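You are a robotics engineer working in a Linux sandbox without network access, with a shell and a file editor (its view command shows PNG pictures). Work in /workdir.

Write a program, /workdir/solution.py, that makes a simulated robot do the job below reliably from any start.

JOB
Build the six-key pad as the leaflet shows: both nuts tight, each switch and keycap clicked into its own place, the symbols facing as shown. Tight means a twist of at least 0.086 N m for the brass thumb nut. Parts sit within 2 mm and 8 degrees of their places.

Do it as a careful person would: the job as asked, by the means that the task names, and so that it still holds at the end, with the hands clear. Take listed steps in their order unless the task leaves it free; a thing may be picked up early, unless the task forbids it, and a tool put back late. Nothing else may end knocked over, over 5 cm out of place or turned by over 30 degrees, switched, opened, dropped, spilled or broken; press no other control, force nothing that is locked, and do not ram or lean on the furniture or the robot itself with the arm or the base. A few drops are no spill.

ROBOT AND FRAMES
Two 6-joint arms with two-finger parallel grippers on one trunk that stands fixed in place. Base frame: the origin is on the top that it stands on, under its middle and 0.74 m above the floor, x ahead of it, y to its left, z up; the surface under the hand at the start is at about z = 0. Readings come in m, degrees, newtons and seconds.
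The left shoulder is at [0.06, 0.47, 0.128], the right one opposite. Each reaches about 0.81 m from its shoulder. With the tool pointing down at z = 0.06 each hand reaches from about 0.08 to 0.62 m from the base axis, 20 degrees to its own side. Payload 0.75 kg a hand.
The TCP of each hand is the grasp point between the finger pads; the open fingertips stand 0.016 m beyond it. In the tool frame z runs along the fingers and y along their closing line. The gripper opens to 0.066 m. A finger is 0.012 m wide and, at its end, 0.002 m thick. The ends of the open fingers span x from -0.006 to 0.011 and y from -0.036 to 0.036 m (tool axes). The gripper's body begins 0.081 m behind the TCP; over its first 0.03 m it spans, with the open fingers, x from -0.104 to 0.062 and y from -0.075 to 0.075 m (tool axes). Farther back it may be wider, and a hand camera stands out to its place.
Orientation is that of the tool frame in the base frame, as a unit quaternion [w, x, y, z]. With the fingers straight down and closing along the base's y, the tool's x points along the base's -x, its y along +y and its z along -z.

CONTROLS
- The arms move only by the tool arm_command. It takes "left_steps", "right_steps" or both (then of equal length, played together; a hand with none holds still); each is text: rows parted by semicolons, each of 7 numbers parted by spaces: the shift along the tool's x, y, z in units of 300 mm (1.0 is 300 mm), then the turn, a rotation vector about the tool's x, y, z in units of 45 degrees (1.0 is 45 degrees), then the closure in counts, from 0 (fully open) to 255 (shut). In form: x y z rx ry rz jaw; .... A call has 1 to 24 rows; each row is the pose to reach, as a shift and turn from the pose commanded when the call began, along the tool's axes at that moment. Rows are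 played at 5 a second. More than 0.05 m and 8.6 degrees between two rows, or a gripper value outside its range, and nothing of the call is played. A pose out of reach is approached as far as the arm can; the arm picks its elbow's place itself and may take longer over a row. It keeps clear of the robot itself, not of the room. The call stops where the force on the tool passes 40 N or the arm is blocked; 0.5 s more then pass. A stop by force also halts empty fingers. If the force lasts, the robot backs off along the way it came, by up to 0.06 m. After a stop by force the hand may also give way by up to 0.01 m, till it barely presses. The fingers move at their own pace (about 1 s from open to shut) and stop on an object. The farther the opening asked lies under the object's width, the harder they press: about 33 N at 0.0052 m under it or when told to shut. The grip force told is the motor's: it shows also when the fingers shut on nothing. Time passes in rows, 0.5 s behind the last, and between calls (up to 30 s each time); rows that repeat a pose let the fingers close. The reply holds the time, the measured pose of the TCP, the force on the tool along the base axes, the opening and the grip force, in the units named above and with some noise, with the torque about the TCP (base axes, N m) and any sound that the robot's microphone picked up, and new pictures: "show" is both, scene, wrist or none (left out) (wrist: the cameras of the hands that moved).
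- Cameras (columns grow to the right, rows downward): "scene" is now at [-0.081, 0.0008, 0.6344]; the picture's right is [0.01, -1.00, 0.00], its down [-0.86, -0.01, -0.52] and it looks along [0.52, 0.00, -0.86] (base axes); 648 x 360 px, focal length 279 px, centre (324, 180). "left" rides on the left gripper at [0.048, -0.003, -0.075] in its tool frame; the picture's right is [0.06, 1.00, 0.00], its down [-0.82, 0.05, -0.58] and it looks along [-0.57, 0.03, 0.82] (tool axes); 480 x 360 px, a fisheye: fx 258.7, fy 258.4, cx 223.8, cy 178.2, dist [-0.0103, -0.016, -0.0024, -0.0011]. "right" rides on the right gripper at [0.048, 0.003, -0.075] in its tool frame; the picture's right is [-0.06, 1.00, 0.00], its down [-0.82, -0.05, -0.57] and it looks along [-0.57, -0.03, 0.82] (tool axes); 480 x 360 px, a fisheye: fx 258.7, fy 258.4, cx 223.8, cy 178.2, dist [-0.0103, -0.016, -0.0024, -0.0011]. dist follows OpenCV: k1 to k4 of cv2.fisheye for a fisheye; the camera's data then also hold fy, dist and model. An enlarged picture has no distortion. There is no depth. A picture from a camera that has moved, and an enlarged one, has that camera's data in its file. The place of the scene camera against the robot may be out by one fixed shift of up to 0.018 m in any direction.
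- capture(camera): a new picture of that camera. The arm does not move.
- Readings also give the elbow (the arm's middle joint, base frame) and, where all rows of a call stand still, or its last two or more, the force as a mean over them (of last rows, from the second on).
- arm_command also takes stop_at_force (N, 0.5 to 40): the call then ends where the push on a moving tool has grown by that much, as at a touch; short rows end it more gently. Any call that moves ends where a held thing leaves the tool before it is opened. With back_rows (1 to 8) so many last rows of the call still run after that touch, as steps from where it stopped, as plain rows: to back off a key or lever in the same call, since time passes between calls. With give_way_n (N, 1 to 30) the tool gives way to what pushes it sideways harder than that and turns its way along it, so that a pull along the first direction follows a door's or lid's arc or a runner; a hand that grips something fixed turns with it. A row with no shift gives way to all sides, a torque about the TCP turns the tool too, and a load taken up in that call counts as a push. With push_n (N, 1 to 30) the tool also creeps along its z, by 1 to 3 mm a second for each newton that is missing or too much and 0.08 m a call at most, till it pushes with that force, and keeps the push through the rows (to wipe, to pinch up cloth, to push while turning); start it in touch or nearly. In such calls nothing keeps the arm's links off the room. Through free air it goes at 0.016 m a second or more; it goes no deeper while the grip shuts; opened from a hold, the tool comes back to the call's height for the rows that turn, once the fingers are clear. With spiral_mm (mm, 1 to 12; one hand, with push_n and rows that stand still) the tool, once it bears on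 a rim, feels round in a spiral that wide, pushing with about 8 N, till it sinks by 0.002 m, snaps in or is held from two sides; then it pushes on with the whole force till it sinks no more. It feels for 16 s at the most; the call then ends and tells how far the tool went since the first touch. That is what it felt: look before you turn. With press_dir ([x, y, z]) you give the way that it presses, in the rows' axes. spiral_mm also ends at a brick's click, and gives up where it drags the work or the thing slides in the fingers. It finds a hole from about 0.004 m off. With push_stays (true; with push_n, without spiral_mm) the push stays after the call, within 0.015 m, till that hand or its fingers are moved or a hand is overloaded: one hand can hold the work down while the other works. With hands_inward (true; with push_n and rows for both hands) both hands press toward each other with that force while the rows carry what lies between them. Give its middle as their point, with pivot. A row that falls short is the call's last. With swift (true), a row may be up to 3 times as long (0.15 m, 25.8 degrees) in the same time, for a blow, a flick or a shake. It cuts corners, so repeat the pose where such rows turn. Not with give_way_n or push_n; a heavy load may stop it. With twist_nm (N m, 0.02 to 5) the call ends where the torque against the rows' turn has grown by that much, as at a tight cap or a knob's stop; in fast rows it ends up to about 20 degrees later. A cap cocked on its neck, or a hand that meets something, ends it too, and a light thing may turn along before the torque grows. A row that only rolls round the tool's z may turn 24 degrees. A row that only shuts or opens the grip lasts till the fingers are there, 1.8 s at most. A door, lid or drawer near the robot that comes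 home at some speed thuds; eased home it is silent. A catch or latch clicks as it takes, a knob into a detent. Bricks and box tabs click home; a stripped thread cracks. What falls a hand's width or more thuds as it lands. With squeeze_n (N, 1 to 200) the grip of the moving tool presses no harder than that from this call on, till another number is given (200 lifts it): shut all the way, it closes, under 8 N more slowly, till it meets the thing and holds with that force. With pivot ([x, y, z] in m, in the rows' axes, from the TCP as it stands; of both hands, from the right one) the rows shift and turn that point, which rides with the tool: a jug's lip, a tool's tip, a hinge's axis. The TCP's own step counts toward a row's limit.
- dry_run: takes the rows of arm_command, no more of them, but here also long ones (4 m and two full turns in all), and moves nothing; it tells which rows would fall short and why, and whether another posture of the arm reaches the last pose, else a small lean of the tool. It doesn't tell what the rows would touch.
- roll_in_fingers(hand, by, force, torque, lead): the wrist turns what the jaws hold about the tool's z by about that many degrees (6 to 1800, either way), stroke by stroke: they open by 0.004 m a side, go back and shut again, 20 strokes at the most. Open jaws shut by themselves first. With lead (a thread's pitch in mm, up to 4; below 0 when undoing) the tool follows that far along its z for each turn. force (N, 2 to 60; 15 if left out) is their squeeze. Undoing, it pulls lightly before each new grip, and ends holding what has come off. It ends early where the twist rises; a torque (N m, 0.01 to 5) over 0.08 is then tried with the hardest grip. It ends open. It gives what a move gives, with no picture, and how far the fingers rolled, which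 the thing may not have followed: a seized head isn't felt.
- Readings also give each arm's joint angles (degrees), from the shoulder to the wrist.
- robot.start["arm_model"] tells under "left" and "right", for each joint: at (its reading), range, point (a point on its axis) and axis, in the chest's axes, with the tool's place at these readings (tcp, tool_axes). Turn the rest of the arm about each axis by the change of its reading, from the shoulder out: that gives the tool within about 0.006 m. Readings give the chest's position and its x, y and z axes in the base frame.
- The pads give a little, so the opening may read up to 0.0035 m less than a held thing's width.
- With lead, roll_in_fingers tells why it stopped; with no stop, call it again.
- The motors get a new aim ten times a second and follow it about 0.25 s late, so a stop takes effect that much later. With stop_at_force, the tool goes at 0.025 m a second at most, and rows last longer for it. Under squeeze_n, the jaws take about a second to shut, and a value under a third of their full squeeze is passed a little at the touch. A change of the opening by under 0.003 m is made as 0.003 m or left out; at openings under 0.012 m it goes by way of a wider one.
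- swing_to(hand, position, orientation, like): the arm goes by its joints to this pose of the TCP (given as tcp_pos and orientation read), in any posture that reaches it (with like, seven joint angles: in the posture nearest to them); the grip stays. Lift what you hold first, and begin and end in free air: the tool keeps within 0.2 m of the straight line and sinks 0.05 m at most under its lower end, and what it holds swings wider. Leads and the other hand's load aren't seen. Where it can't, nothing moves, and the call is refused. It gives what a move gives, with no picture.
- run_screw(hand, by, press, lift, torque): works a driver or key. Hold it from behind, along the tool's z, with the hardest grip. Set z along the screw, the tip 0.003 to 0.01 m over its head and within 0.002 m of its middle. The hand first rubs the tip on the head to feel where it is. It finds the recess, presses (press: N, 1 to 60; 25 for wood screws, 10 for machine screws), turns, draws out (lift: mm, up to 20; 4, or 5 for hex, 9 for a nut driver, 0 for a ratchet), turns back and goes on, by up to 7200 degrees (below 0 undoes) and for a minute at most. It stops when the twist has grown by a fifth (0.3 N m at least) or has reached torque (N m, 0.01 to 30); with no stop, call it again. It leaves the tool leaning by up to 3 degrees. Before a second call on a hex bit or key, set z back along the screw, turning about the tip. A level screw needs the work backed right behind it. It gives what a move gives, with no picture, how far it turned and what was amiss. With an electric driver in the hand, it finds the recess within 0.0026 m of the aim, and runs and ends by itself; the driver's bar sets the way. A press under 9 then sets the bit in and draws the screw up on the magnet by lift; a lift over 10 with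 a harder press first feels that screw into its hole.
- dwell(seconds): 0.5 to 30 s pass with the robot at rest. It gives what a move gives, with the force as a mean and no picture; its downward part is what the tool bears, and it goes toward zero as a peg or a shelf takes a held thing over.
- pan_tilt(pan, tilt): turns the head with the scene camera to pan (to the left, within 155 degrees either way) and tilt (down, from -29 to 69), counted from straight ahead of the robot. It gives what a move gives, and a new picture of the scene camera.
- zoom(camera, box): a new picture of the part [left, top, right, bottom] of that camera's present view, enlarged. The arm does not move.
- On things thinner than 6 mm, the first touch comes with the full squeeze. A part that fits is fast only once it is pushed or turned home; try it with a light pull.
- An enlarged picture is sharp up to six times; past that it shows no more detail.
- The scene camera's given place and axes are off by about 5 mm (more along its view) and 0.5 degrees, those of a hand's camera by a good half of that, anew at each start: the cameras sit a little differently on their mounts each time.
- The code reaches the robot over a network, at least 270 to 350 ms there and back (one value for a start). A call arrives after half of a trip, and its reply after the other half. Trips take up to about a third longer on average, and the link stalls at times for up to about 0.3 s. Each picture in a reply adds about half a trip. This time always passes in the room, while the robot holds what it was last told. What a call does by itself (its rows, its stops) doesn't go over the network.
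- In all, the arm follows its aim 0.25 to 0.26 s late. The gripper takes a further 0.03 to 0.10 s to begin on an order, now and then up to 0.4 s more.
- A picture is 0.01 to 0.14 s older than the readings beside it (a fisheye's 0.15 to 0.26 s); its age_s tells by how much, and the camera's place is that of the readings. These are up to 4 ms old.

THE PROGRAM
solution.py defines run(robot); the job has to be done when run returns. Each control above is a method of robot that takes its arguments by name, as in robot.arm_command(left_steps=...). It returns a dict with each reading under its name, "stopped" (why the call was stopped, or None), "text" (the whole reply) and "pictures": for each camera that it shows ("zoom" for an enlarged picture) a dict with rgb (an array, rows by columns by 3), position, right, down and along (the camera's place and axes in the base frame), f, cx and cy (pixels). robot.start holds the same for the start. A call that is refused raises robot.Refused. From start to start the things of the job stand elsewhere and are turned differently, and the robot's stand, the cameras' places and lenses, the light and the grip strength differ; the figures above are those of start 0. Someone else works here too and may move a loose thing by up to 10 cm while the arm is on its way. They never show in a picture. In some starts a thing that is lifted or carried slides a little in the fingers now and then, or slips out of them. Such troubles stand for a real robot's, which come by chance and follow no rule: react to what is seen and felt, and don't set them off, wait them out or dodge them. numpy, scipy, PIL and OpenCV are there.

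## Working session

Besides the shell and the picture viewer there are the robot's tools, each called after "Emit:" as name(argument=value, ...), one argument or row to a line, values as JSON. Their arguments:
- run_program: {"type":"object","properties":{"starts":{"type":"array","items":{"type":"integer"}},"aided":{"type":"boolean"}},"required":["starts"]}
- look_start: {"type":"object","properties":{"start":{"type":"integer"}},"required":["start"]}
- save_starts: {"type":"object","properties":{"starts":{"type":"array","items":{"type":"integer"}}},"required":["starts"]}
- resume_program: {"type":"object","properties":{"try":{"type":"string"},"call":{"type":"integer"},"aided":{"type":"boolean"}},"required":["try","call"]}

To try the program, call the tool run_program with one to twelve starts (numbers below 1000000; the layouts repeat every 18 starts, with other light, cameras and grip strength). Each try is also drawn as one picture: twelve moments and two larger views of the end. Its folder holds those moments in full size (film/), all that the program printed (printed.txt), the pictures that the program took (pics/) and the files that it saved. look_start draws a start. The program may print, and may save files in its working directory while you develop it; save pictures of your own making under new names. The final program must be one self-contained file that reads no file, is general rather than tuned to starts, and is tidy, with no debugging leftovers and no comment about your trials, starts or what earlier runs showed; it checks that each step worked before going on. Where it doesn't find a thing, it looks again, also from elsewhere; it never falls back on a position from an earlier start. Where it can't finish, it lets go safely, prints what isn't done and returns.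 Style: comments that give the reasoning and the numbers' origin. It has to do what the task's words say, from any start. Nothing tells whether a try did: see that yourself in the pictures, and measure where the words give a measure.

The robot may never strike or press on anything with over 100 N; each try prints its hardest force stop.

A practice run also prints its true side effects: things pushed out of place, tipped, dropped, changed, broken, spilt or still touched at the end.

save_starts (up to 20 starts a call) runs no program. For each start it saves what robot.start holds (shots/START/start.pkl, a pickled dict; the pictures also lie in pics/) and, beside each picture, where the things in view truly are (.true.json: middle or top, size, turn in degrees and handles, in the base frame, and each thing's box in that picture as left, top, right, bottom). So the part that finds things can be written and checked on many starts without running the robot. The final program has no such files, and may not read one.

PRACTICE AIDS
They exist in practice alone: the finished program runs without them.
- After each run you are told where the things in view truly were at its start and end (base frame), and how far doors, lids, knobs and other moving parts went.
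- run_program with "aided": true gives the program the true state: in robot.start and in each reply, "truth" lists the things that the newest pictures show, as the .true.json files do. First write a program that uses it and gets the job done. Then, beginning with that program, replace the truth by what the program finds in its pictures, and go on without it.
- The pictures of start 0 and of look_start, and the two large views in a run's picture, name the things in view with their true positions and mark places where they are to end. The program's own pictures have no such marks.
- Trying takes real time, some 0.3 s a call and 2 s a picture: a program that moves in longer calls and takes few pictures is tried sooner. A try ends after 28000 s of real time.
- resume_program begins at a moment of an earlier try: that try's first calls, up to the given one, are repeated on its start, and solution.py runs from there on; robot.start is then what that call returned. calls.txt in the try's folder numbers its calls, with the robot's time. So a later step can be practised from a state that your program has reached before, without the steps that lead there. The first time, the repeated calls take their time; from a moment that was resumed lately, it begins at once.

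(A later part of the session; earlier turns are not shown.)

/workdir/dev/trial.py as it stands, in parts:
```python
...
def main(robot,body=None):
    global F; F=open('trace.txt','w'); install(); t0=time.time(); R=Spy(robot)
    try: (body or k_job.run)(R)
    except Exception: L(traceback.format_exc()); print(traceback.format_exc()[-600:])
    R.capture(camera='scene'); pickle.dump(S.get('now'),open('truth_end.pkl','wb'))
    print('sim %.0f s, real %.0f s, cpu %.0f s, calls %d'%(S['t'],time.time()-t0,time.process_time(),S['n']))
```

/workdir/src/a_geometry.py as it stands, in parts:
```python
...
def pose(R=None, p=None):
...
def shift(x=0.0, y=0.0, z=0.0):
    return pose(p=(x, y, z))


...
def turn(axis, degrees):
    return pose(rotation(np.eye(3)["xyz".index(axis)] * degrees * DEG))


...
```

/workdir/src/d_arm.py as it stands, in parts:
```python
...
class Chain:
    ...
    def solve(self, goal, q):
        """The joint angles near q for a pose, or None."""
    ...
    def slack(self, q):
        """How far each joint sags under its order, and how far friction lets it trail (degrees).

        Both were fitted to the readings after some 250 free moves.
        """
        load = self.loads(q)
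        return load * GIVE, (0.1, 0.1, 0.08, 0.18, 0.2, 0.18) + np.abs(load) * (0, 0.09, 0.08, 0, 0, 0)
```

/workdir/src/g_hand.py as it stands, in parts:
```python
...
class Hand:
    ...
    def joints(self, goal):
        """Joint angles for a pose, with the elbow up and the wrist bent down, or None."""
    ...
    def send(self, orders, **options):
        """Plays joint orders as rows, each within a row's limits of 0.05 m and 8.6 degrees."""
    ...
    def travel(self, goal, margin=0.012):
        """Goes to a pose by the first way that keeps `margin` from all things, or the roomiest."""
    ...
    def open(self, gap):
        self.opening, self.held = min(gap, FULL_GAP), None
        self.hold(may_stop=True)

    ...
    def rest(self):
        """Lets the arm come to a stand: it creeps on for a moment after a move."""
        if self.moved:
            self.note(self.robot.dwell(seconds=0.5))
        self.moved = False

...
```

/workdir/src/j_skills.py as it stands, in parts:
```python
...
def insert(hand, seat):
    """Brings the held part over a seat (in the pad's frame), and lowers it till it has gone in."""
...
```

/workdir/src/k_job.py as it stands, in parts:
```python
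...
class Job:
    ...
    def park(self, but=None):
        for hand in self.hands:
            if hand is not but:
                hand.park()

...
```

View /workdir/pics/m.png

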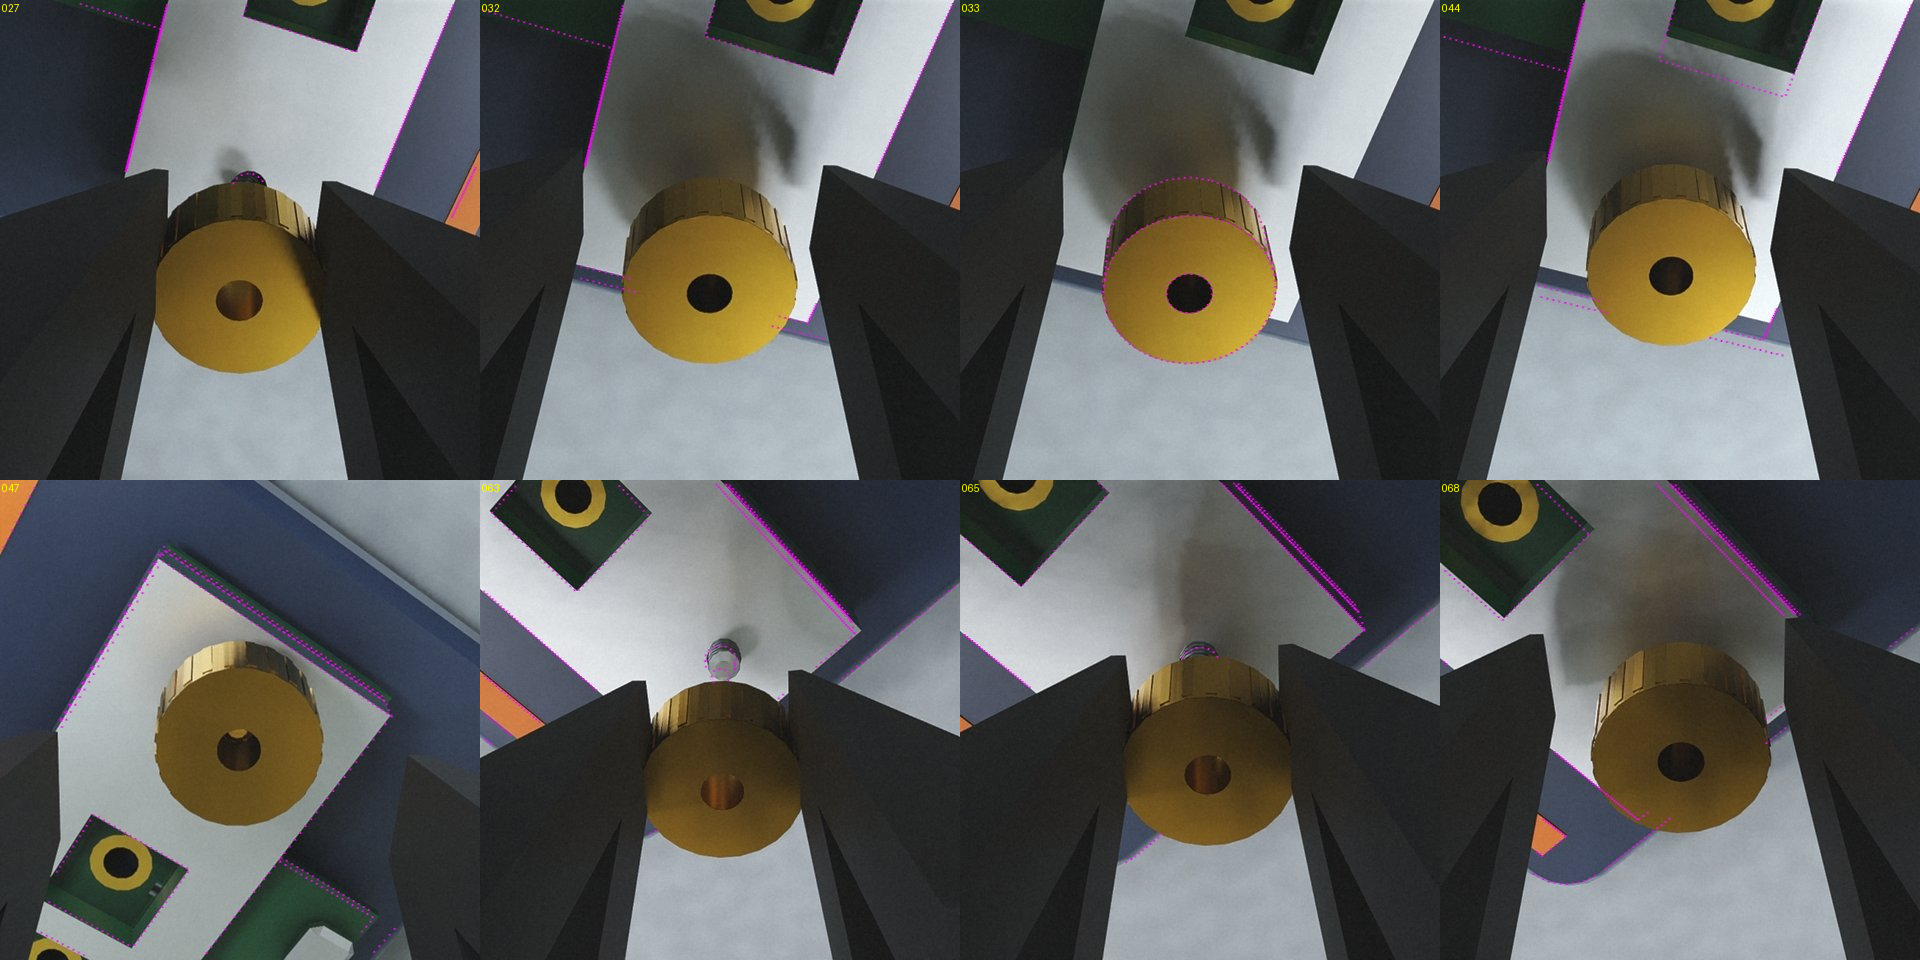

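```bash
cd /workdir/runs/032_start107; cut -c1-170 trace.txt | grep -v "travel\|cal " | sed -n 1,260p
```

```text
[  18   21.0] fingers [ 41.54   0.21 -90.51]
[  34   50.8] fingers [ 42.71   0.79 -86.98]
[  72  115.1] survey missing [] base [289.7  -77.22   0.     0.    -0.01 -83.09]
[  72  115.1] ===== circuit board cpu 23
[  72  115.1]   grasp left seat 3.2 open 44 [-14.     0.     0.42]
[  75  137.8]   loose ov1 0.98/334 [-0.11 -1.35  0.78  0.47 -0.24 -0.35] at [354.2  154.25  13.5 ] tilt 0
[  75  137.8]   grasp left seat 3.2 open 44 [-14.     0.     0.42]
[  78  143.3]   loose ov2 0.95/361 [-0.09  0.05 -0.07 -0.03 -0.03  0.07] at [354.25 154.34  13.43] tilt 0
[  88  156.3]   settle True [ 0.39  0.35 -0.14 -0.04 -0.04  0.17]
[  89  157.5]   closed F[1.6, -2.2, 0.9] Tz0.05 gap31.2
[  92  160.5]   held ov3 0.87/356 [ 0.44  0.05  0.12 -0.34 -0.16 -0.01] gap 31.2
[  95  166.4]     held ov4 0.94/335 [ 0.12  0.03 -0.2   0.18 -0.09 -0.03] gap 31.2
[  95  166.4]     pad ov5 1.00/180 [-0.14 -0.17 -0.01 -0.04  0.01 -0.1 ]
[  95  166.4]   both [ 0.53 -2.08 24.01  0.24 -0.14 -0.26] aside 2.48 h 24.22 F[2.4, -5.1, 0.5] Tz0.00 gap31.2
[  98  170.0]     held ov6 0.95/335 [ 0.   -0.01 -0.05  0.02 -0.01 -0.01] gap 31.2
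[  98  170.0]     pad ov7 1.00/183 [-0.49  0.23 -0.03 -0.03  0.02  0.1 ]
[  98  170.0]   both [ 0.54 -1.2  12.25  0.17  0.09 -0.29] aside 1.68 h 12.40 F[-0.6, -0.6, 1.0] Tz0.00 gap31.2
[ 110  185.6]   settle True [-0.46 -0.05  0.02 -0.04 -0.15  0.06]
[ 113  188.8]     held ov8 0.97/325 [-0.02  0.01  0.05  0.08  0.05  0.07] gap 31.2
[ 113  188.8]     pad ov9 1.00/215 [-0.36 -0.18 -0.05 -0.06  0.05 -0.11]
[ 113  188.8]   both [-0.52 -0.47  4.3  -0.04  0.29  0.03] aside 0.73 h 4.69 F[-3.2, 6.0, 0.4] Tz-0.02 gap31.2
[ 119  196.6]     pad ov10 1.00/273 [ 0.25  0.1  -0.04 -0.03  0.05  0.06]
[ 119  196.6]   seated circuit board ov11 0.98/311 [-0.45 -0.39 -0.29  0.15 -0.27  0.1 ] aside 0.70 h 0.09
[ 119  196.6] ===== switch plate cpu 31
[ 119  196.6]   grasp right seat 0.1 open 44 [0.  0.  1.2]
[ 123  209.2]   loose ov12 1.00/377 [-0.07 -0.69 -0.78  0.39 -0.05  0.11] at [ 371.17 -325.47   13.91] tilt 0
[ 123  209.2]   grasp right seat 0.1 open 44 [0.  0.  1.2]
[ 126  213.1]   loose ov13 0.99/428 [ 0.18 -0.13 -0.22  0.02 -0.2  -0.06] at [ 371.32 -325.31   13.69] tilt 0
[ 136  226.1]   settle True [-0.23  0.24 -0.09  0.01  0.12 -0.13]
[ 137  228.0]   closed F[1.0, 0.5, -0.3] Tz-0.01 gap31.5
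[ 140  231.0]   held ov14 0.94/432 [-0.24  0.11 -0.22  0.55 -0.14  0.21] gap 31.5
[ 143  237.1]     held ov15 0.99/433 [-0.01 -0.06  0.08 -0.68 -0.1  -0.01] gap 31.5
[ 143  237.1]     pad ov16 0.95/208 [ 0.39 -0.45  0.05 -0.03  0.03  0.07]
[ 143  237.1]   both [-1.09 -0.12 24.24  0.95  0.48  0.06] aside 1.11 h 25.00 F[0.0, 1.9, -0.8] Tz0.00 gap31.5
[ 146  241.2]     held ov17 1.00/434 [ 0.03 -0.01  0.01  0.07  0.08 -0.  ] gap 31.5
[ 146  241.2]     pad ov18 0.98/215 [ 0.31  0.28  0.15 -0.03  0.01 -0.04]
[ 146  241.2]   both [-1.26 -0.05 12.87  0.01  0.31  0.17] aside 1.31 h 13.27 F[-0.5, 0.4, 1.0] Tz0.02 gap31.5
[ 156  254.3]   settle True [ 0.01 -0.26  0.03 -0.08 -0.23 -0.01]
[ 159  257.4]     held ov19 1.00/429 [ 0.16  0.01  0.04  0.02 -3.56 -0.19] gap 31.5
[ 159  257.4]     pad ov20 0.99/213 [ 0.05 -0.31  0.12 -0.04  0.01  0.19]
[ 159  257.4]   both [-1.07  1.32  5.54  0.15  3.88 -0.64] aside 2.36 h 10.63 F[1.7, 1.0, 2.9] Tz-0.03 gap31.5
[ 162  261.3]     held ov21 1.00/427 [ 0.05  0.02 -0.    0.11 -0.79  0.  ] gap 31.5
[ 162  261.3]     pad ov22 0.97/208 [ 0.04 -0.31  0.03 -0.04  0.01  0.09]
[ 162  261.3]   both [ 0.93  0.08 12.12 -0.02  0.61 -0.35] aside 1.12 h 12.92 F[-3.2, -5.3, -1.5] Tz-0.01 gap31.5
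[ 172  274.3]   settle True [ 0.31  0.02 -0.26 -0.05  0.04  0.12]
[ 175  277.5]     held ov23 1.00/427 [ 0.01 -0.01 -0.05  0.04 -0.08  0.  ] gap 31.5
[ 175  277.5]     pad ov24 0.97/220 [-0.02  0.23  0.14 -0.04  0.   -0.  ]
[ 175  277.5]   both [-0.19 -0.18  4.81 -0.09  0.05 -0.07] aside 0.34 h 4.89 F[1.1, 2.3, 2.2] Tz-0.03 gap31.5
[ 181  285.4]     pad ov25 0.93/274 [-0.62  0.17  0.04 -0.02 -0.07  0.02]
[ 181  285.4]   seated switch plate ov26 1.00/365 [ 0.13 -0.35  0.22  0.03 -0.12 -0.03] aside 0.42 h 0.38
[ 181  285.4] ===== left thumb nut cpu 38
[ 181  285.4]   grasp right seat 0.0 open 30 [-1.7  -2.94  4.  ]
[ 184  293.3]   loose ov27 0.83/217 [-0.2  -0.74  0.98  0.01 -0.03 -7.48] at [205.1  -96.99   1.  ] tilt 0
[ 184  293.3]   grasp right seat 0.0 open 30 [-1.7  -2.94  4.  ]
[ 187  299.3]   loose ov28 0.81/282 [  0.01   0.04  -0.22   0.13  -0.41 -14.04] at [205.12 -96.95   0.78] tilt 1
[ 197  312.4]   settle True [-0.3  -0.28  0.09  0.   -0.07  0.03]
[ 198  313.6]   closed F[0.2, 2.1, 0.3] Tz0.00 gap16.0
[ 201  316.6]   held ov29 0.91/238 [ 0.29  0.78 -0.2  -0.75  0.4  -0.03] gap 16.0
[ 201  316.6]   roll range (-165, 165, np.float64(-3.1679054545509473))
[ 205  327.6]     held ov30 0.92/146 [ 0.06  0.09 -0.16 -0.06  0.1  -0.19] gap 16.0
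[ 205  327.6]     pad ov31 0.61/471 [ 0.39 -1.77 -2.37  0.29 -0.14  0.02]
[ 205  327.6]   both [-1.61  2.89 22.68  0.07  0.41 -0.5 ] aside 3.36 h 22.72 F[2.0, 3.6, 0.8] Tz-0.03 gap16.0
[ 208  332.5]     held ov32 0.95/158 [-0.01 -0.04  0.04  0.01 -0.13  0.49] gap 16.0
[ 208  332.5]     pad ov33 0.65/423 [ 0.22 -0.39 -2.85  0.11 -0.11  0.11]
[ 208  332.5]   both [-0.88  1.8   8.37  0.03 -0.08  0.35] aside 2.05 h 8.38 F[1.9, 2.9, 2.0] Tz-0.02 gap16.0
[ 224  352.9]   settle False [-0.19 -0.95 -0.68 -0.02  0.14 -0.18]
[ 226  355.8]   press (3, 6, 6) F[1.1, 0.7, 14.2] Tz0.05 gap15.8 [-0.65  0.5   2.67]
[ 228  357.1]     held ov34 0.95/151 [ 0.09  0.03  0.14  0.18 -0.23 -0.27] gap 15.8
[ 228  357.1]     pad ov35 0.65/403 [ 0.59 -2.85 -3.06  0.07 -0.13  0.85]
[ 228  357.1]   both [-1.16  2.18  7.52 -0.12 -0.01 -0.1 ] aside 2.48 h 7.53 F[-2.0, -5.3, 9.8] Tz0.05 gap15.8
[ 231  361.1]     held ov36 0.96/156 [ 0.08  0.05 -0.1   0.29 -0.29 -0.3 ] gap 15.8
[ 231  361.1]     pad ov37 0.65/403 [ 0.13 -1.78 -2.95  0.07 -0.11  0.71]
[ 231  361.1]   both [-1.15  2.1   7.53 -0.07 -0.07 -0.22] aside 2.42 h 7.55 F[4.9, 10.6, -2.2] Tz-0.01 gap15.8
[ 247  382.2]   settle False [-0.14 -0.69 -0.65  0.01  0.14  0.15]
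[ 249  385.1]   press (3, 6, 6) F[-0.1, -0.1, 10.2] Tz0.01 gap15.8 [-0.62  0.33  2.84]
[ 251  386.4]     held ov38 0.95/152 [-0.05 -0.04  0.17  0.14  0.04 -0.19] gap 15.8
[ 251  386.4]     pad ov39 0.65/393 [ 0.68 -2.62 -2.77  0.07 -0.11  0.79]
[ 251  386.4]   both [-1.15  2.1   7.42  0.09 -0.04 -0.29] aside 2.43 h 7.43 F[-0.7, -0.1, 11.2] Tz-0.02 gap15.8
[ 254  390.4]     held ov40 0.96/157 [-0.01  0.01 -0.07  0.12  0.16  0.1 ] gap 15.8
[ 254  390.4]     pad ov41 0.65/407 [-0.36 -0.73 -2.91  0.08 -0.11  0.37]
[ 254  390.4]   both [-1.16  2.08  7.45 -0.02 -0.03 -0.43] aside 2.43 h 7.45 F[3.6, 9.1, -3.2] Tz0.02 gap15.8
[ 270  411.0]   settle False [ 0.08 -0.95 -0.47 -0.06  0.08 -0.02]
[ 272  413.7]   press (3, 6, 6) F[0.8, 3.6, 14.6] Tz0.01 gap15.8 [-0.42  0.75  2.26]
[ 274  415.0]     held ov42 0.96/154 [ 0.11  0.19  0.53  0.5  -0.3   0.07] gap 15.8
[ 274  415.0]     pad ov43 0.64/389 [ 0.55 -2.75 -2.65  0.07 -0.1   0.9 ]
[ 274  415.0]   both [-1.08  2.02  7.17 -0.34 -0.03  0.09] aside 2.30 h 7.20 F[0.8, 2.3, 13.8] Tz0.02 gap15.8
[ 277  419.1]     held ov44 0.95/154 [ 0.04  0.02  0.03  0.21 -0.04  0.18] gap 15.8
[ 277  419.1]     pad ov45 0.64/393 [ 0.54 -2.24 -2.86  0.08 -0.11  0.83]
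[ 277  419.1]   both [-1.04  1.96  7.22 -0.17  0.    0.5 ] aside 2.28 h 7.23 F[5.1, 10.4, -1.6] Tz0.02 gap15.8
[ 283  428.0]   settle True [-0.26 -0.24 -0.52  0.11 -0.13 -0.04]
[ 285  430.7]   press (3, 6, 6) F[-0.4, -1.8, 14.6] Tz0.01 gap15.8 [-0.33  0.06  2.73]
[ 287  432.0]     held ov46 0.95/152 [ 0.06  0.12  0.49  0.18 -0.08  0.28] gap 15.8
[ 287  432.0]     pad ov47 0.63/389 [ 0.62 -2.56 -2.89  0.13 -0.13  1.06]
[ 287  432.0]   both [-0.65  2.14  7.25 -0.24 -0.09  0.1 ] aside 2.24 h 7.28 F[1.3, 2.6, 14.2] Tz0.02 gap15.8
[ 290  436.1]     held ov48 0.93/161 [ 0.06  0.06  0.14  0.23 -0.28 -0.05] gap 15.8
[ 290  436.1]     pad ov49 0.60/393 [ 0.04 -1.14 -2.6   0.12 -0.11  0.28]
[ 290  436.1]   both [-0.61  2.06  7.29 -0.38 -0.08 -0.45] aside 2.20 h 7.33 F[3.1, 6.5, -4.5] Tz0.01 gap15.8
[ 306  457.1]   settle False [-1.02 -0.85 -0.25 -0.06 -0.32  0.16]
[ 308  459.8]   press (3, 6, 6) F[-0.6, 0.8, 14.0] Tz0.02 gap15.8 [-1.21 -0.29  2.32]
[ 310  461.1]     held ov50 0.91/152 [ 0.06  0.06  0.1  -0.07 -0.09 -0.  ] gap 15.8
[ 310  461.1]     pad ov51 0.63/384 [ 0.48 -3.18 -2.69  0.13 -0.13  1.3 ]
[ 310  461.1]   both [-0.65  2.1   7.23 -0.2  -0.02 -0.37] aside 2.24 h 7.24 F[-1.2, -0.8, 14.3] Tz0.01 gap15.8
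[ 310  461.1] PRINT The left thumb nut: it does not go in.
[ 310  461.1] free hands
[ 311  465.1]   * arm_command ["stopped in row 6 (right hand): the force on the tool changed by as much as was asked; the commanded pose now lies on the row's line, as fa
[ 327  482.5] survey missing [] base [279.34 -82.25  -0.01   0.03  -0.02 -75.78]
[ 327  482.5] ===== left thumb nut cpu 62
[ 327  482.5]   grasp left seat 0.0 open 30 [ 1.7  -2.94  4.  ]
[ 330  499.4]   loose ov52 0.83/217 [ 0.16 -0.58  0.94 -0.28 -0.01  7.68] at [260.82  -8.8   31.05] tilt 0
[ 330  499.4]   grasp left seat 0.0 open 30 [ 1.7  -2.94  4.  ]
[ 331  499.4]   pad ov53 0.96/427 [-0.69 -0.47 -0.1   0.02  0.17  0.06]
[ 334  506.4]   loose ov54 0.82/283 [ 0.17  0.48 -0.13  0.31  0.18  0.12] at [260.67  -9.28  30.92] tilt 0
[ 346  521.6]   settle True [-0.4   0.07  0.59  0.09 -0.14  0.12]
[ 347  522.9]   closed F[-2.6, 4.4, -0.8] Tz0.00 gap17.0
[ 347  522.9]   roll range (-165, 165, np.float64(-10.891045717230554))
[ 348  524.4]     press (6, 12, 12) F[1.9, -3.8, 14.9] Tz-0.02 gap17.0 [-0.11 -0.13 -0.21]
[ 350  528.4]   stroke 176 15 False spin 165 F[1.6, -4.7, 11.6] Tz0.00 gap17.0
[ 356  536.9]     pad ov55 0.83/229 [ 0.91  0.44  0.08 -0.01  0.01 -0.04]
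[ 356  536.9]   seated left thumb nut ov56 0.75/196 [ 0.39  0.57  4.17  0.8   0.31 -0.34] aside 0.73 h 4.26
[ 356  536.9]   settle True [ 0.09  0.32  0.45  0.59  0.87 -0.  ]
[ 357  539.8]   closed F[2.8, -6.0, 1.4] Tz-0.01 gap16.0
[ 358  541.2]     press (6, 12, 12) F[1.2, -2.3, 14.7] Tz0.01 gap15.8 [-0.1 -0.1 -0.5]
[ 362  549.4]   stroke 330 15 False spin 165 F[0.3, -0.6, 9.0] Tz0.01 gap15.8
[ 368  558.5]     pad ov57 0.87/231 [-0.1  -0.12 -0.04 -0.02 -0.14  0.07]
[ 368  558.5]   seated left thumb nut ov58 0.83/193 [ 0.57  0.5   3.84  0.58  0.23 -0.16] aside 0.77 h 3.91
[ 378  571.9]   settle True [ 0.48 -0.16  0.3   0.14  0.04  0.17]
[ 379  573.1]   closed F[1.8, -4.6, 0.3] Tz0.03 gap16.8
[ 380  574.6]     press (6, 12, 12) F[0.6, 0.1, 12.5] Tz0.01 gap16.8 [-0.1  -0.14 -0.1 ]
[ 383  581.9]   stroke 330 15 False spin 165 F[-0.6, -0.3, 8.4] Tz0.05 gap15.8
[ 389  590.6]     pad ov59 0.86/225 [-0.06 -0.05  0.16 -0.02 -0.13 -0.16]
[ 389  590.6]   seated left thumb nut ov60 0.83/192 [ 0.6   0.49  3.24  0.44  0.14 -0.02] aside 0.78 h 3.29
[ 401  606.6]   settle False [-0.79 -0.35  0.8   0.07 -0.04  0.  ]
[ 402  607.8]   closed F[-1.1, 1.4, -0.5] Tz0.00 gap16.8
[ 403  609.2]     press (6, 12, 12) F[1.9, -4.2, 14.2] Tz0.00 gap16.8 [-0.27 -0.21 -0.6 ]
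[ 406  616.5]   stroke 330 15 False spin 165 F[-1.0, 1.8, 11.5] Tz0.03 gap15.8
[ 412  625.6]     pad ov61 0.81/234 [-0.25 -0.18 -0.09 -0.01 -0.09  0.23]
[ 412  625.6]   seated left thumb nut ov62 0.81/190 [ 0.54  0.42  2.58 -0.04  0.25  0.14] aside 0.70 h 2.60
[ 424  641.6]   settle False [-1.76  0.36  3.28 -0.08 -0.21  0.  ]
[ 425  642.8]   closed F[-0.1, -0.3, 0.4] Tz-0.02 gap16.8
[ 426  644.3]     press (6, 12, 12) F[0.4, -0.4, 14.9] Tz0.02 gap16.8 [-0.1  0.  -0.1]
[ 429  651.4]     * arm_command ['stopped in row 7 (left hand): the torque grew by the amount asked']
[ 429  651.4]   stroke 330 15 True spin 125 F[-0.1, 1.2, 0.8] Tz0.01 gap16.0
[ 436  660.8]       LOW ov63 NONE
[ 436  660.8] PRINT The left thumb nut: the pad is not where it was last seen.
[ 436  660.8] free hands
[ 450  674.2] survey missing [] base [278.89 -81.15   0.02   0.02  -0.   -75.56]
[ 450  674.2] ===== left thumb nut cpu 81
[ 450  674.2]   grasp left seat 0.0 open 30 [-3.4  0.   4. ]
[ 453  690.1]   loose ov64 0.81/221 [-0.69 -0.48  2.45  0.19  0.27 -3.99] at [260.07  -7.95  28.19] tilt 0
[ 453  690.1]   grasp left seat 0.0 open 30 [-3.4  0.   4. ]
[ 454  690.1]   pad ov65 0.97/410 [-0.58  0.02 -0.23  0.02  0.18 -0.13]
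[ 457  696.8]   loose ov66 0.80/278 [ 0.25 -0.17 -0.02  0.16 -0.11 -1.21] at [259.95  -8.22  28.17] tilt 0
[ 459  700.2]   settle True [ 0.3   0.02 -0.27 -0.06 -0.09 -0.39]
[ 460  701.6]   closed F[-1.5, 3.6, 4.8] Tz-0.01 gap17.0
[ 460  701.6]   roll range (-165, 165, np.float64(12.49901884910011))
[ 461  703.2]     press (6, 12, 12) F[-1.7, 3.8, 12.0] Tz-0.01 gap17.0 [ 0.   0.  -0.2]
[ 463  707.2]   stroke 153 15 False spin 165 F[2.5, -5.5, 10.8] Tz-0.01 gap17.0
[ 469  715.5]     pad ov67 0.88/219 [ 0.89  0.21  0.04 -0.03 -0.18  0.06]
[ 469  715.5]   seated left thumb nut ov68 0.79/192 [ 0.56 -0.43  1.96 -0.12  0.24 -0.27] aside 0.73 h 1.99
[ 481  731.3]   settle True [ 0.1   0.54 -0.6  -0.02  0.03  0.  ]
[ 482  732.6]   closed F[0.6, -2.6, -0.4] Tz0.00 gap16.5
[ 483  734.0]     press (6, 12, 12) F[-2.9, 4.6, 10.7] Tz0.03 gap15.8 [-0.34  0.08 -1.4 ]
[ 486  749.7]   stroke 330 5 False spin 165 F[2.5, -5.2, 12.9] Tz-0.01 gap15.8
[ 492  758.5]     pad ov69 0.87/227 [-0.04 -0.27  0.18 -0.01 -0.07  0.06]
[ 492  758.5]   seated left thumb nut ov70 0.84/190 [ 0.59 -0.3   1.27  0.42  0.08  0.01] aside 0.67 h 1.31
[ 496  765.1]   settle True [-0.28 -0.15  0.14 -0.01 -0.13 -0.07]
[ 497  766.3]   closed F[2.7, -7.4, 0.5] Tz-0.02 gap16.8
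[ 498  767.8]     press (6, 12, 12) F[-0.6, 2.9, 9.8] Tz0.01 gap15.8 [-0.52  0.67 -2.1 ]
[ 501  782.3]     * arm_command ['stopped in row 13 (left hand): the torque grew by the amount asked']
[ 501  782.3]   stroke 330 5 True spin 109 F[-0.8, 0.7, 0.3] Tz-0.13 gap15.8
[ 508  791.1]     pad ov71 0.85/214 [ 0.61 -0.35  0.08 -0.01 -0.1   0.14]
[ 508  791.1]   seated left thumb nut ov72 0.82/190 [ 0.58 -0.34  0.85  0.12  0.05  0.45] aside 0.72 h 0.87
[ 510  795.2]   settle True [ 0.15  0.55 -0.56  0.07 -0.05 -0.16]
[ 511  796.5]   closed F[-0.5, 0.8, 0.5] Tz0.00 gap15.8
[ 512  797.9]     press (6, 12, 12) F[-1.2, 3.8, 13.0] Tz-0.01 gap15.8 [-0.08 -0.08 -0.2 ]
[ 513  799.4]     * arm_command ['stopped in row 3 (left hand): the torque grew by the amount asked']
[ 513  799.4]   stroke 330 5 True spin -157 F[0.0, 1.2, -0.6] Tz-0.06 gap16.0
[ 518  804.6]     pad ov73 0.88/386 [-0.22 -0.54  0.39 -0.02  0.43  0.31]
[ 518  804.6]   seated left thumb nut ov74 0.82/191 [ 0.62 -0.23  1.04  0.56 -0.31 -0.17] aside 0.68 h 1.12
[ 518  804.6] ===== right thumb nut cpu 92
[ 518  804.6]   grasp right seat 0.0 open 30 [-1.7  -2.94  4.  ]
[ 524  820.8]   loose ov75 0.82/217 [ 0.73 -1.22  1.17  0.27 -0.31  5.27] at [ 148.46 -272.45    1.29] tilt 0
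[ 524  820.8]   grasp right seat 0.0 open 30 [-1.7  -2.94  4.  ]
[ 527  825.4]   loose ov76 0.77/279 [ 0.03 -0.11 -0.22  0.23  0.12 14.34] at [ 148.49 -272.56    1.07] tilt 0
[ 533  833.6]   settle True [ 0.68 -0.09 -0.17 -0.03  0.03 -0.13]
[ 534  834.9]   closed F[-0.7, -2.6, 2.0] Tz0.03 gap17.0
[ 537  837.8]   held ov77 0.88/282 [ 0.27  0.47 -0.32  0.01 -0.19 -0.49] gap 17.0
[ 537  837.8]   roll range (-165, 165, np.float64(6.697934621591514))
[ 541  848.2]     held ov78 0.83/167 [ 0.12  0.11 -0.14  0.32 -0.33 -0.4 ] gap 17.0
[ 541  848.2]     pad ov79 0.64/439 [ 0.39 -0.13  0.24 -0.22 -0.07 -0.08]
[ 541  848.2]   both [-0.94  0.16 20.25  0.06  0.24  0.45] aside 1.00 h 20.28 F[1.1, 0.7, 1.3] Tz0.00 gap17.0
[ 544  853.0]     held ov80 0.85/175 [-0.08 -0.03  0.06 -0.05  0.27 -0.42] gap 17.0
[ 544  853.0]       LOW ov81 0.56/478
[ 544  853.0]     pad ov81 0.56/478 [ 0.76 -1.55 -1.98  0.12  0.13  0.02]
[ 544  853.0]   both [-0.43  1.51 11.14 -0.05 -0.4   0.45] aside 1.62 h 11.18 F[1.1, 1.0, 1.6] Tz-0.05 gap17.0
[ 556  869.6]   settle True [ 0.22 -0.12 -0.77  0.04  0.14 -0.17]
[ 558  872.5]   press (3, 6, 6) F[-1.2, -0.9, 12.5] Tz0.01 gap17.0 [0.12 0.26 2.88]
[ 560  873.8]     held ov82 0.84/175 [-0.47 -0.73 -0.73  0.6  -0.06  0.01] gap 17.0
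[ 560  873.8]       LOW ov83 0.57/474
[ 560  873.8]     pad ov83 0.57/474 [ 0.81 -1.06 -2.18  0.14  0.16 -0.33]
[ 560  873.8]   both [-1.28  2.05  6.94 -0.22 -0.36  0.32] aside 2.45 h 6.99 F[-1.0, -0.4, 13.2] Tz0.02 gap17.0
[ 563  878.3]     held ov84 0.83/181 [ 0.02  0.05 -0.03  0.42 -0.1  -0.07] gap 17.0
[ 563  878.3]     pad ov85 0.66/470 [ 0.07  0.03  0.32 -0.16 -0.02 -0.59]
[ 563  878.3]   both [-0.4   0.12  4.67 -0.07 -0.07 -0.35] aside 0.45 h 4.68 F[4.3, 6.3, -4.2] Tz0.03 gap17.0
[ 579  899.5]   settle False [-1.08 -0.42  0.5  -0.03 -0.07 -0.22]
[ 581  902.2]   press (3, 6, 6) F[2.6, 3.0, 11.2] Tz0.03 gap17.0 [-0.99 -0.14  0.05]
[ 583  903.5]     held ov86 0.84/173 [ 0.04  0.03 -0.11  0.22 -0.12  0.05] gap 17.0
[ 583  903.5]       LOW ov87 0.56/531
[ 583  903.5]     pad ov87 0.56/531 [ 1.28 -3.28 -2.06  0.1   0.13 -0.44]
[ 583  903.5]   both [-1.42  2.31  6.92 -0.56 -0.19  0.43] aside 2.76 h 6.99 F[1.6, 2.7, 12.5] Tz0.03 gap17.0
[ 586  907.9]     held ov88 0.86/181 [-0.12 -0.09  0.19 -0.29  0.45  0.13] gap 17.0
[ 586  907.9]       LOW ov89 0.58/476
[ 586  907.9]     pad ov89 0.58/476 [ 0.3  -1.07 -1.66  0.09  0.09 -0.45]
[ 586  907.9]   both [-0.8   1.67  8.39  0.85  0.38 -0.43] aside 1.90 h 8.50 F[5.8, 7.6, -1.0] Tz-0.01 gap17.0
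[ 588  912.7]   settle True [-0.03 -0.31 -0.73 -0.04  0.33 -0.14]
[ 590  915.5]   press (3, 6, 6) F[-1.2, -0.2, 11.0] Tz0.04 gap17.0 [0.06 0.55 2.03]
[ 592  916.8]     held ov90 0.86/178 [ 0.08  0.07 -0.08  0.38 -0.27  0.18] gap 17.0
[ 592  916.8]       LOW ov91 0.57/496
[ 592  916.8]     pad ov91 0.57/496 [ 0.81 -1.93 -2.01  0.1   0.14 -0.76]
[ 592  916.8]   both [-1.3   1.95  6.87 -0.26 -0.11 -0.12] aside 2.36 h 6.90 F[-0.2, -0.2, 13.1] Tz0.03 gap17.0
[ 595  921.1]     held ov92 0.86/187 [-0.    0.03  0.02  0.15  0.01 -0.31] gap 17.0
[ 595  921.1]       LOW ov93 0.58/452
[ 595  921.1]     pad ov93 0.58/452 [ 0.12  0.02 -1.86  0.11  0.14 -0.06]
[ 595  921.1]   both [-0.79  1.63  8.46  0.11 -0.04 -0.42] aside 1.87 h 8.47 F[5.3, 6.3, -1.0] Tz0.00 gap17.0
[ 611  942.0]   settle False [ 0.47 -0.62 -0.01  0.15  0.14 -0.02]
[ 613  944.7]   press (3, 6, 6) F[0.2, 1.1, 11.5] Tz0.06 gap17.0 [0.71 1.01 2.07]
[ 615  946.1]     held ov94 0.86/182 [ 0.07  0.09 -0.02  0.52 -0.37  0.47] gap 17.0
[ 615  946.1]       LOW ov95 0.56/488
[ 615  946.1]     pad ov95 0.56/488 [ 0.16 -1.43 -2.    0.11  0.13 -0.47]
[ 615  946.1]   both [-0.94  2.21  6.75 -0.3  -0.07 -0.34] aside 2.44 h 6.78 F[-0.8, -0.9, 12.7] Tz0.01 gap17.0
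[ 618  950.5]     held ov96 0.83/183 [-0.01  0.01  0.05  0.12  0.06 -0.03] gap 17.0
[ 618  950.5]       LOW ov97 0.58/454
[ 618  950.5]     pad ov97 0.58/454 [ 0.36 -0.33 -2.01  0.12  0.12 -0.13]
[ 618  950.5]   both [-0.74  1.47  8.14  0.13  0.01 -0.18] aside 1.67 h 8.15 F[4.0, 5.7, -2.0] Tz-0.03 gap17.0
[ 622  957.1]   settle True [ 0.04 -0.04 -0.03  0.08  0.14 -0.14]
[ 624  959.8]   press (3, 6, 6) F[-1.9, -0.3, 11.2] Tz0.03 gap16.8 [0.17 0.06 2.16]
[ 626  961.1]     held ov98 0.88/174 [-0.01 -0.01  0.14  0.13 -0.2   0.22] gap 16.8
[ 626  961.1]       LOW ov99 0.57/488
[ 626  961.1]     pad ov99 0.57/488 [ 0.81 -1.46 -1.97  0.08  0.13 -0.44]
[ 626  961.1]   both [-0.9   1.65  6.74  0.03  0.04 -0.4 ] aside 1.92 h 6.74 F[-0.7, -1.1, 12.8] Tz0.05 gap16.8
[ 626  961.1] PRINT The right thumb nut: it does not go in.
[ 626  961.1] free hands
[ 627  965.5]   * arm_command ["stopped in row 6 (right hand): the force on the tool changed by as much as was asked; the commanded pose now lies on the row's line, as fa
[ 643  982.4] survey missing [] base [274.32 -87.4    0.02   0.02  -0.01 -78.91]
[ 643  982.4] ===== right thumb nut cpu 117
[ 643  982.4]   grasp right seat 0.0 open 30 [0.  3.4 4. ]
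[ 646  995.6]   loose ov100 0.84/218 [-0.13  0.71  0.74  0.22  0.06  7.85] at [ 288.23 -161.66   30.76] tilt 0
[ 646  995.6]   grasp right seat 0.0 open 30 [1.7  2.94 4.  ]
[ 649 1001.1]   loose ov101 0.84/214 [ 0.17 -0.35  0.08  0.05 -0.43 -0.06] at [ 288.18 -161.28   30.84] tilt 0
[ 649 1001.1]   grasp right seat 0.0 open 30 [1.7  2.94 4.  ]
[ 650 1001.1]     LOW ov102 0.56/527
[ 650 1001.1]   pad ov102 0.56/527 [-0.87  1.54 -2.79  0.02  0.2   0.12]
[ 653 1007.3]   loose ov103 0.82/285 [-0.08  0.16  0.1  -0.03  0.45  0.65] at [ 288.2  -161.46   30.94] tilt 0
[ 659 1015.6]   settle True [-0.38 -0.43  0.28  0.14 -0.08 -0.33]
[ 660 1017.0]   closed F[0.2, 1.0, 0.3] Tz-0.02 gap15.8
[ 663 1020.0]   held ov104 0.85/236 [-0.05 -0.23 -0.18 -0.06 -0.22  0.43] gap 15.8
[ 663 1020.0]   roll range (-165, 165, np.float64(12.155049564658043))
[ 667 1029.5]     held ov105 0.85/145 [-0.04 -0.08 -0.13 -0.06  0.01  0.24] gap 15.8
[ 667 1029.5]       LOW ov106 NONE
[ 667 1029.5] PRINT The right thumb nut: the pad is not where it was last seen.
```

```bash
cd /workdir; cat > dev/e1.py <<'E'
import trial
from trial import *
def body(R):
    job=Job(R); job.park(); h=job.hands[0]; D=[]
    def mv(orders,tag,goal):
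        h.send(orders); h.rest(); D.append((tag,goal.copy(),np.array(orders),h.q.copy(),h.pose.copy()))
    for k,p in enumerate(((0.27,0.12,0.09),(0.38,-0.0,0.09))):
        G=shift(*p)@turn('z',-50)@DOWN; h.travel(G); g=h.joints(G); sag,fr=h.told.slack(g)
        up=h.chain.solve(shift(z=.008)@G,g)-g
        for name,d in (('all',np.array([1,-1,1,1.5,1.5,1.5])),('vert',up)):
            for n in (1,5):
                for rep in range(6):
                    s=-np.sign(d)*(np.abs(d)>.05); o=g-sag+fr*s
                    mv([g-sag+d*1.0-fr*s]*3+list(np.linspace(o+d,o,n+1)[1:]),(k,name,n),g)
        o=g-sag
        mv([o+np.array([-1,-1,-1,-1,-1,-1.])]*3+[o],(k,'init',0),g)
        for i in range(20): mv([o+0.05*(i+1)],(k,'up',i),g)
        for i in range(30): mv([o+1-0.05*(i+1)],(k,'down',i),g)
    pickle.dump(D,open('D.pkl','wb'))
E
cat > solution.py <<'E'
import sys; sys.path.insert(0,'/workdir/dev')
import trial,e1
def run(robot): trial.main(robot,e1.body)
E
```

```text
(no output)
```

Emit:
run_program(
  starts=[105,107],
  aided=true,
)

```text
start 105: the program ran to its end; ended at 430 s after 307 calls; force stops 0; side effects: none; picture: runs/033_start105/film.png
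truly, at the start (base frame, m): keypad base middle [0.265, 0.011, 0.016], turned -88.0 degrees; keypad circuit board middle [0.36, 0.226, 0.016], turned -91.0 degrees; switch plate middle [0.348, -0.218, 0.017], turned -89.0 degrees; brass thumb nut middle [0.435, -0.025, 0.006], turned 0.0 degrees; brass thumb nut middle [0.355, -0.023, 0.006], turned 155.0 degrees; red key switch middle [0.169, 0.346, 0.008], turned -101.0 degrees; yellow key switch middle [0.19, 0.146, 0.008], turned -99.0 degrees; blue key switch middle [0.341, 0.387, 0.008], turned 75.0 degrees; brown key switch middle [0.179, -0.024, 0.008], turned 49.0 degrees; green key switch middle [0.371, 0.08, 0.008], turned 54.0 degrees; purple key switch middle [0.416, 0.201, 0.008], turned -38.0 degrees; white keycap middle [0.225, -0.154, 0.006], turned 2.0 degrees; teal keycap middle [0.17, -0.273, 0.006], turned -116.0 degrees; grey keycap middle [0.207, -0.227, 0.006], turned -130.0 degrees; orange keycap middle [0.388, -0.095, 0.006], turned -50.0 degrees; black keycap middle [0.132, 0.075, 0.006], turned 134.0 degrees
truly, at the end (base frame, m): keypad base middle [0.265, 0.011, 0.016], turned -88.0 degrees; keypad circuit board middle [0.36, 0.226, 0.016], turned -91.0 degrees; switch plate middle [0.348, -0.218, 0.017], turned -89.0 degrees; brass thumb nut middle [0.435, -0.025, 0.006], turned 0.0 degrees; brass thumb nut middle [0.355, -0.023, 0.006], turned 155.0 degrees; red key switch middle [0.169, 0.346, 0.008], turned -101.0 degrees; yellow key switch middle [0.19, 0.146, 0.008], turned -99.0 degrees; blue key switch middle [0.341, 0.387, 0.008], turned 75.0 degrees; brown key switch middle [0.179, -0.024, 0.008], turned 49.0 degrees; green key switch middle [0.371, 0.08, 0.008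], turned 54.0 degrees; purple key switch middle [0.416, 0.201, 0.008], turned -38.0 degrees; white keycap middle [0.225, -0.154, 0.006], turned 2.0 degrees; teal keycap middle [0.17, -0.273, 0.006], turned -116.0 degrees; grey keycap middle [0.207, -0.227, 0.006], turned -130.0 degrees; orange keycap middle [0.388, -0.095, 0.006], turned -50.0 degrees; black keycap middle [0.132, 0.075, 0.006], turned 134.0 degrees
sim 430 s, real 248 s, cpu 2 s, calls 307

start 107: the program ran to its end; ended at 421 s after 307 calls; force stops 0; side effects: none; picture: runs/033_start107/film.png
truly, at the start (base frame, m): keypad base middle [0.294, -0.076, 0.016], turned -83.0 degrees; keypad circuit board middle [0.367, 0.155, 0.016], turned -90.0 degrees; switch plate middle [0.376, -0.325, 0.017], turned -96.0 degrees; brass thumb nut middle [0.209, -0.096, 0.006], turned 59.0 degrees; brass thumb nut middle [0.152, -0.271, 0.006], turned 170.0 degrees; red key switch middle [0.438, -0.03, 0.008], turned -152.0 degrees; yellow key switch middle [0.426, 0.242, 0.008], turned -19.0 degrees; blue key switch middle [0.457, 0.17, 0.008], turned 165.0 degrees; brown key switch middle [0.421, 0.068, 0.008], turned 169.0 degrees; green key switch middle [0.308, 0.063, 0.008], turned 35.0 degrees; purple key switch middle [0.416, -0.08, 0.008], turned -10.0 degrees; white keycap middle [0.194, -0.139, 0.006], turned 54.0 degrees; teal keycap middle [0.17, -0.202, 0.006], turned -18.0 degrees; grey keycap middle [0.214, -0.219, 0.006], turned -28.0 degrees; orange keycap middle [0.381, -0.001, 0.006], turned 67.0 degrees; black keycap middle [0.447, -0.339, 0.006], turned -39.0 degrees
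truly, at the end (base frame, m): keypad base middle [0.294, -0.076, 0.016], turned -83.0 degrees; keypad circuit board middle [0.367, 0.155, 0.016], turned -90.0 degrees; switch plate middle [0.376, -0.325, 0.017], turned -96.0 degrees; brass thumb nut middle [0.209, -0.096, 0.006], turned 59.0 degrees; brass thumb nut middle [0.152, -0.271, 0.006], turned 170.0 degrees; red key switch middle [0.438, -0.03, 0.008], turned -152.0 degrees; yellow key switch middle [0.426, 0.242, 0.008], turned -19.0 degrees; blue key switch middle [0.457, 0.17, 0.008], turned 165.0 degrees; brown key switch middle [0.421, 0.068, 0.008], turned 169.0 degrees; green key switch middle [0.308, 0.063, 0.008], turned 35.0 degrees; purple key switch middle [0.416, -0.08, 0.008], turned -10.0 degrees; white keycap middle [0.194, -0.139, 0.006], turned 54.0 degrees; teal keycap middle [0.17, -0.202, 0.006], turned -18.0 degrees; grey keycap middle [0.214, -0.219, 0.006], turned -28.0 degrees; orange keycap middle [0.381, -0.001, 0.006], turned 67.0 degrees; black keycap middle [0.447, -0.339, 0.006], turned -39.0 degrees
sim 421 s, real 236 s, cpu 2 s, calls 307
```

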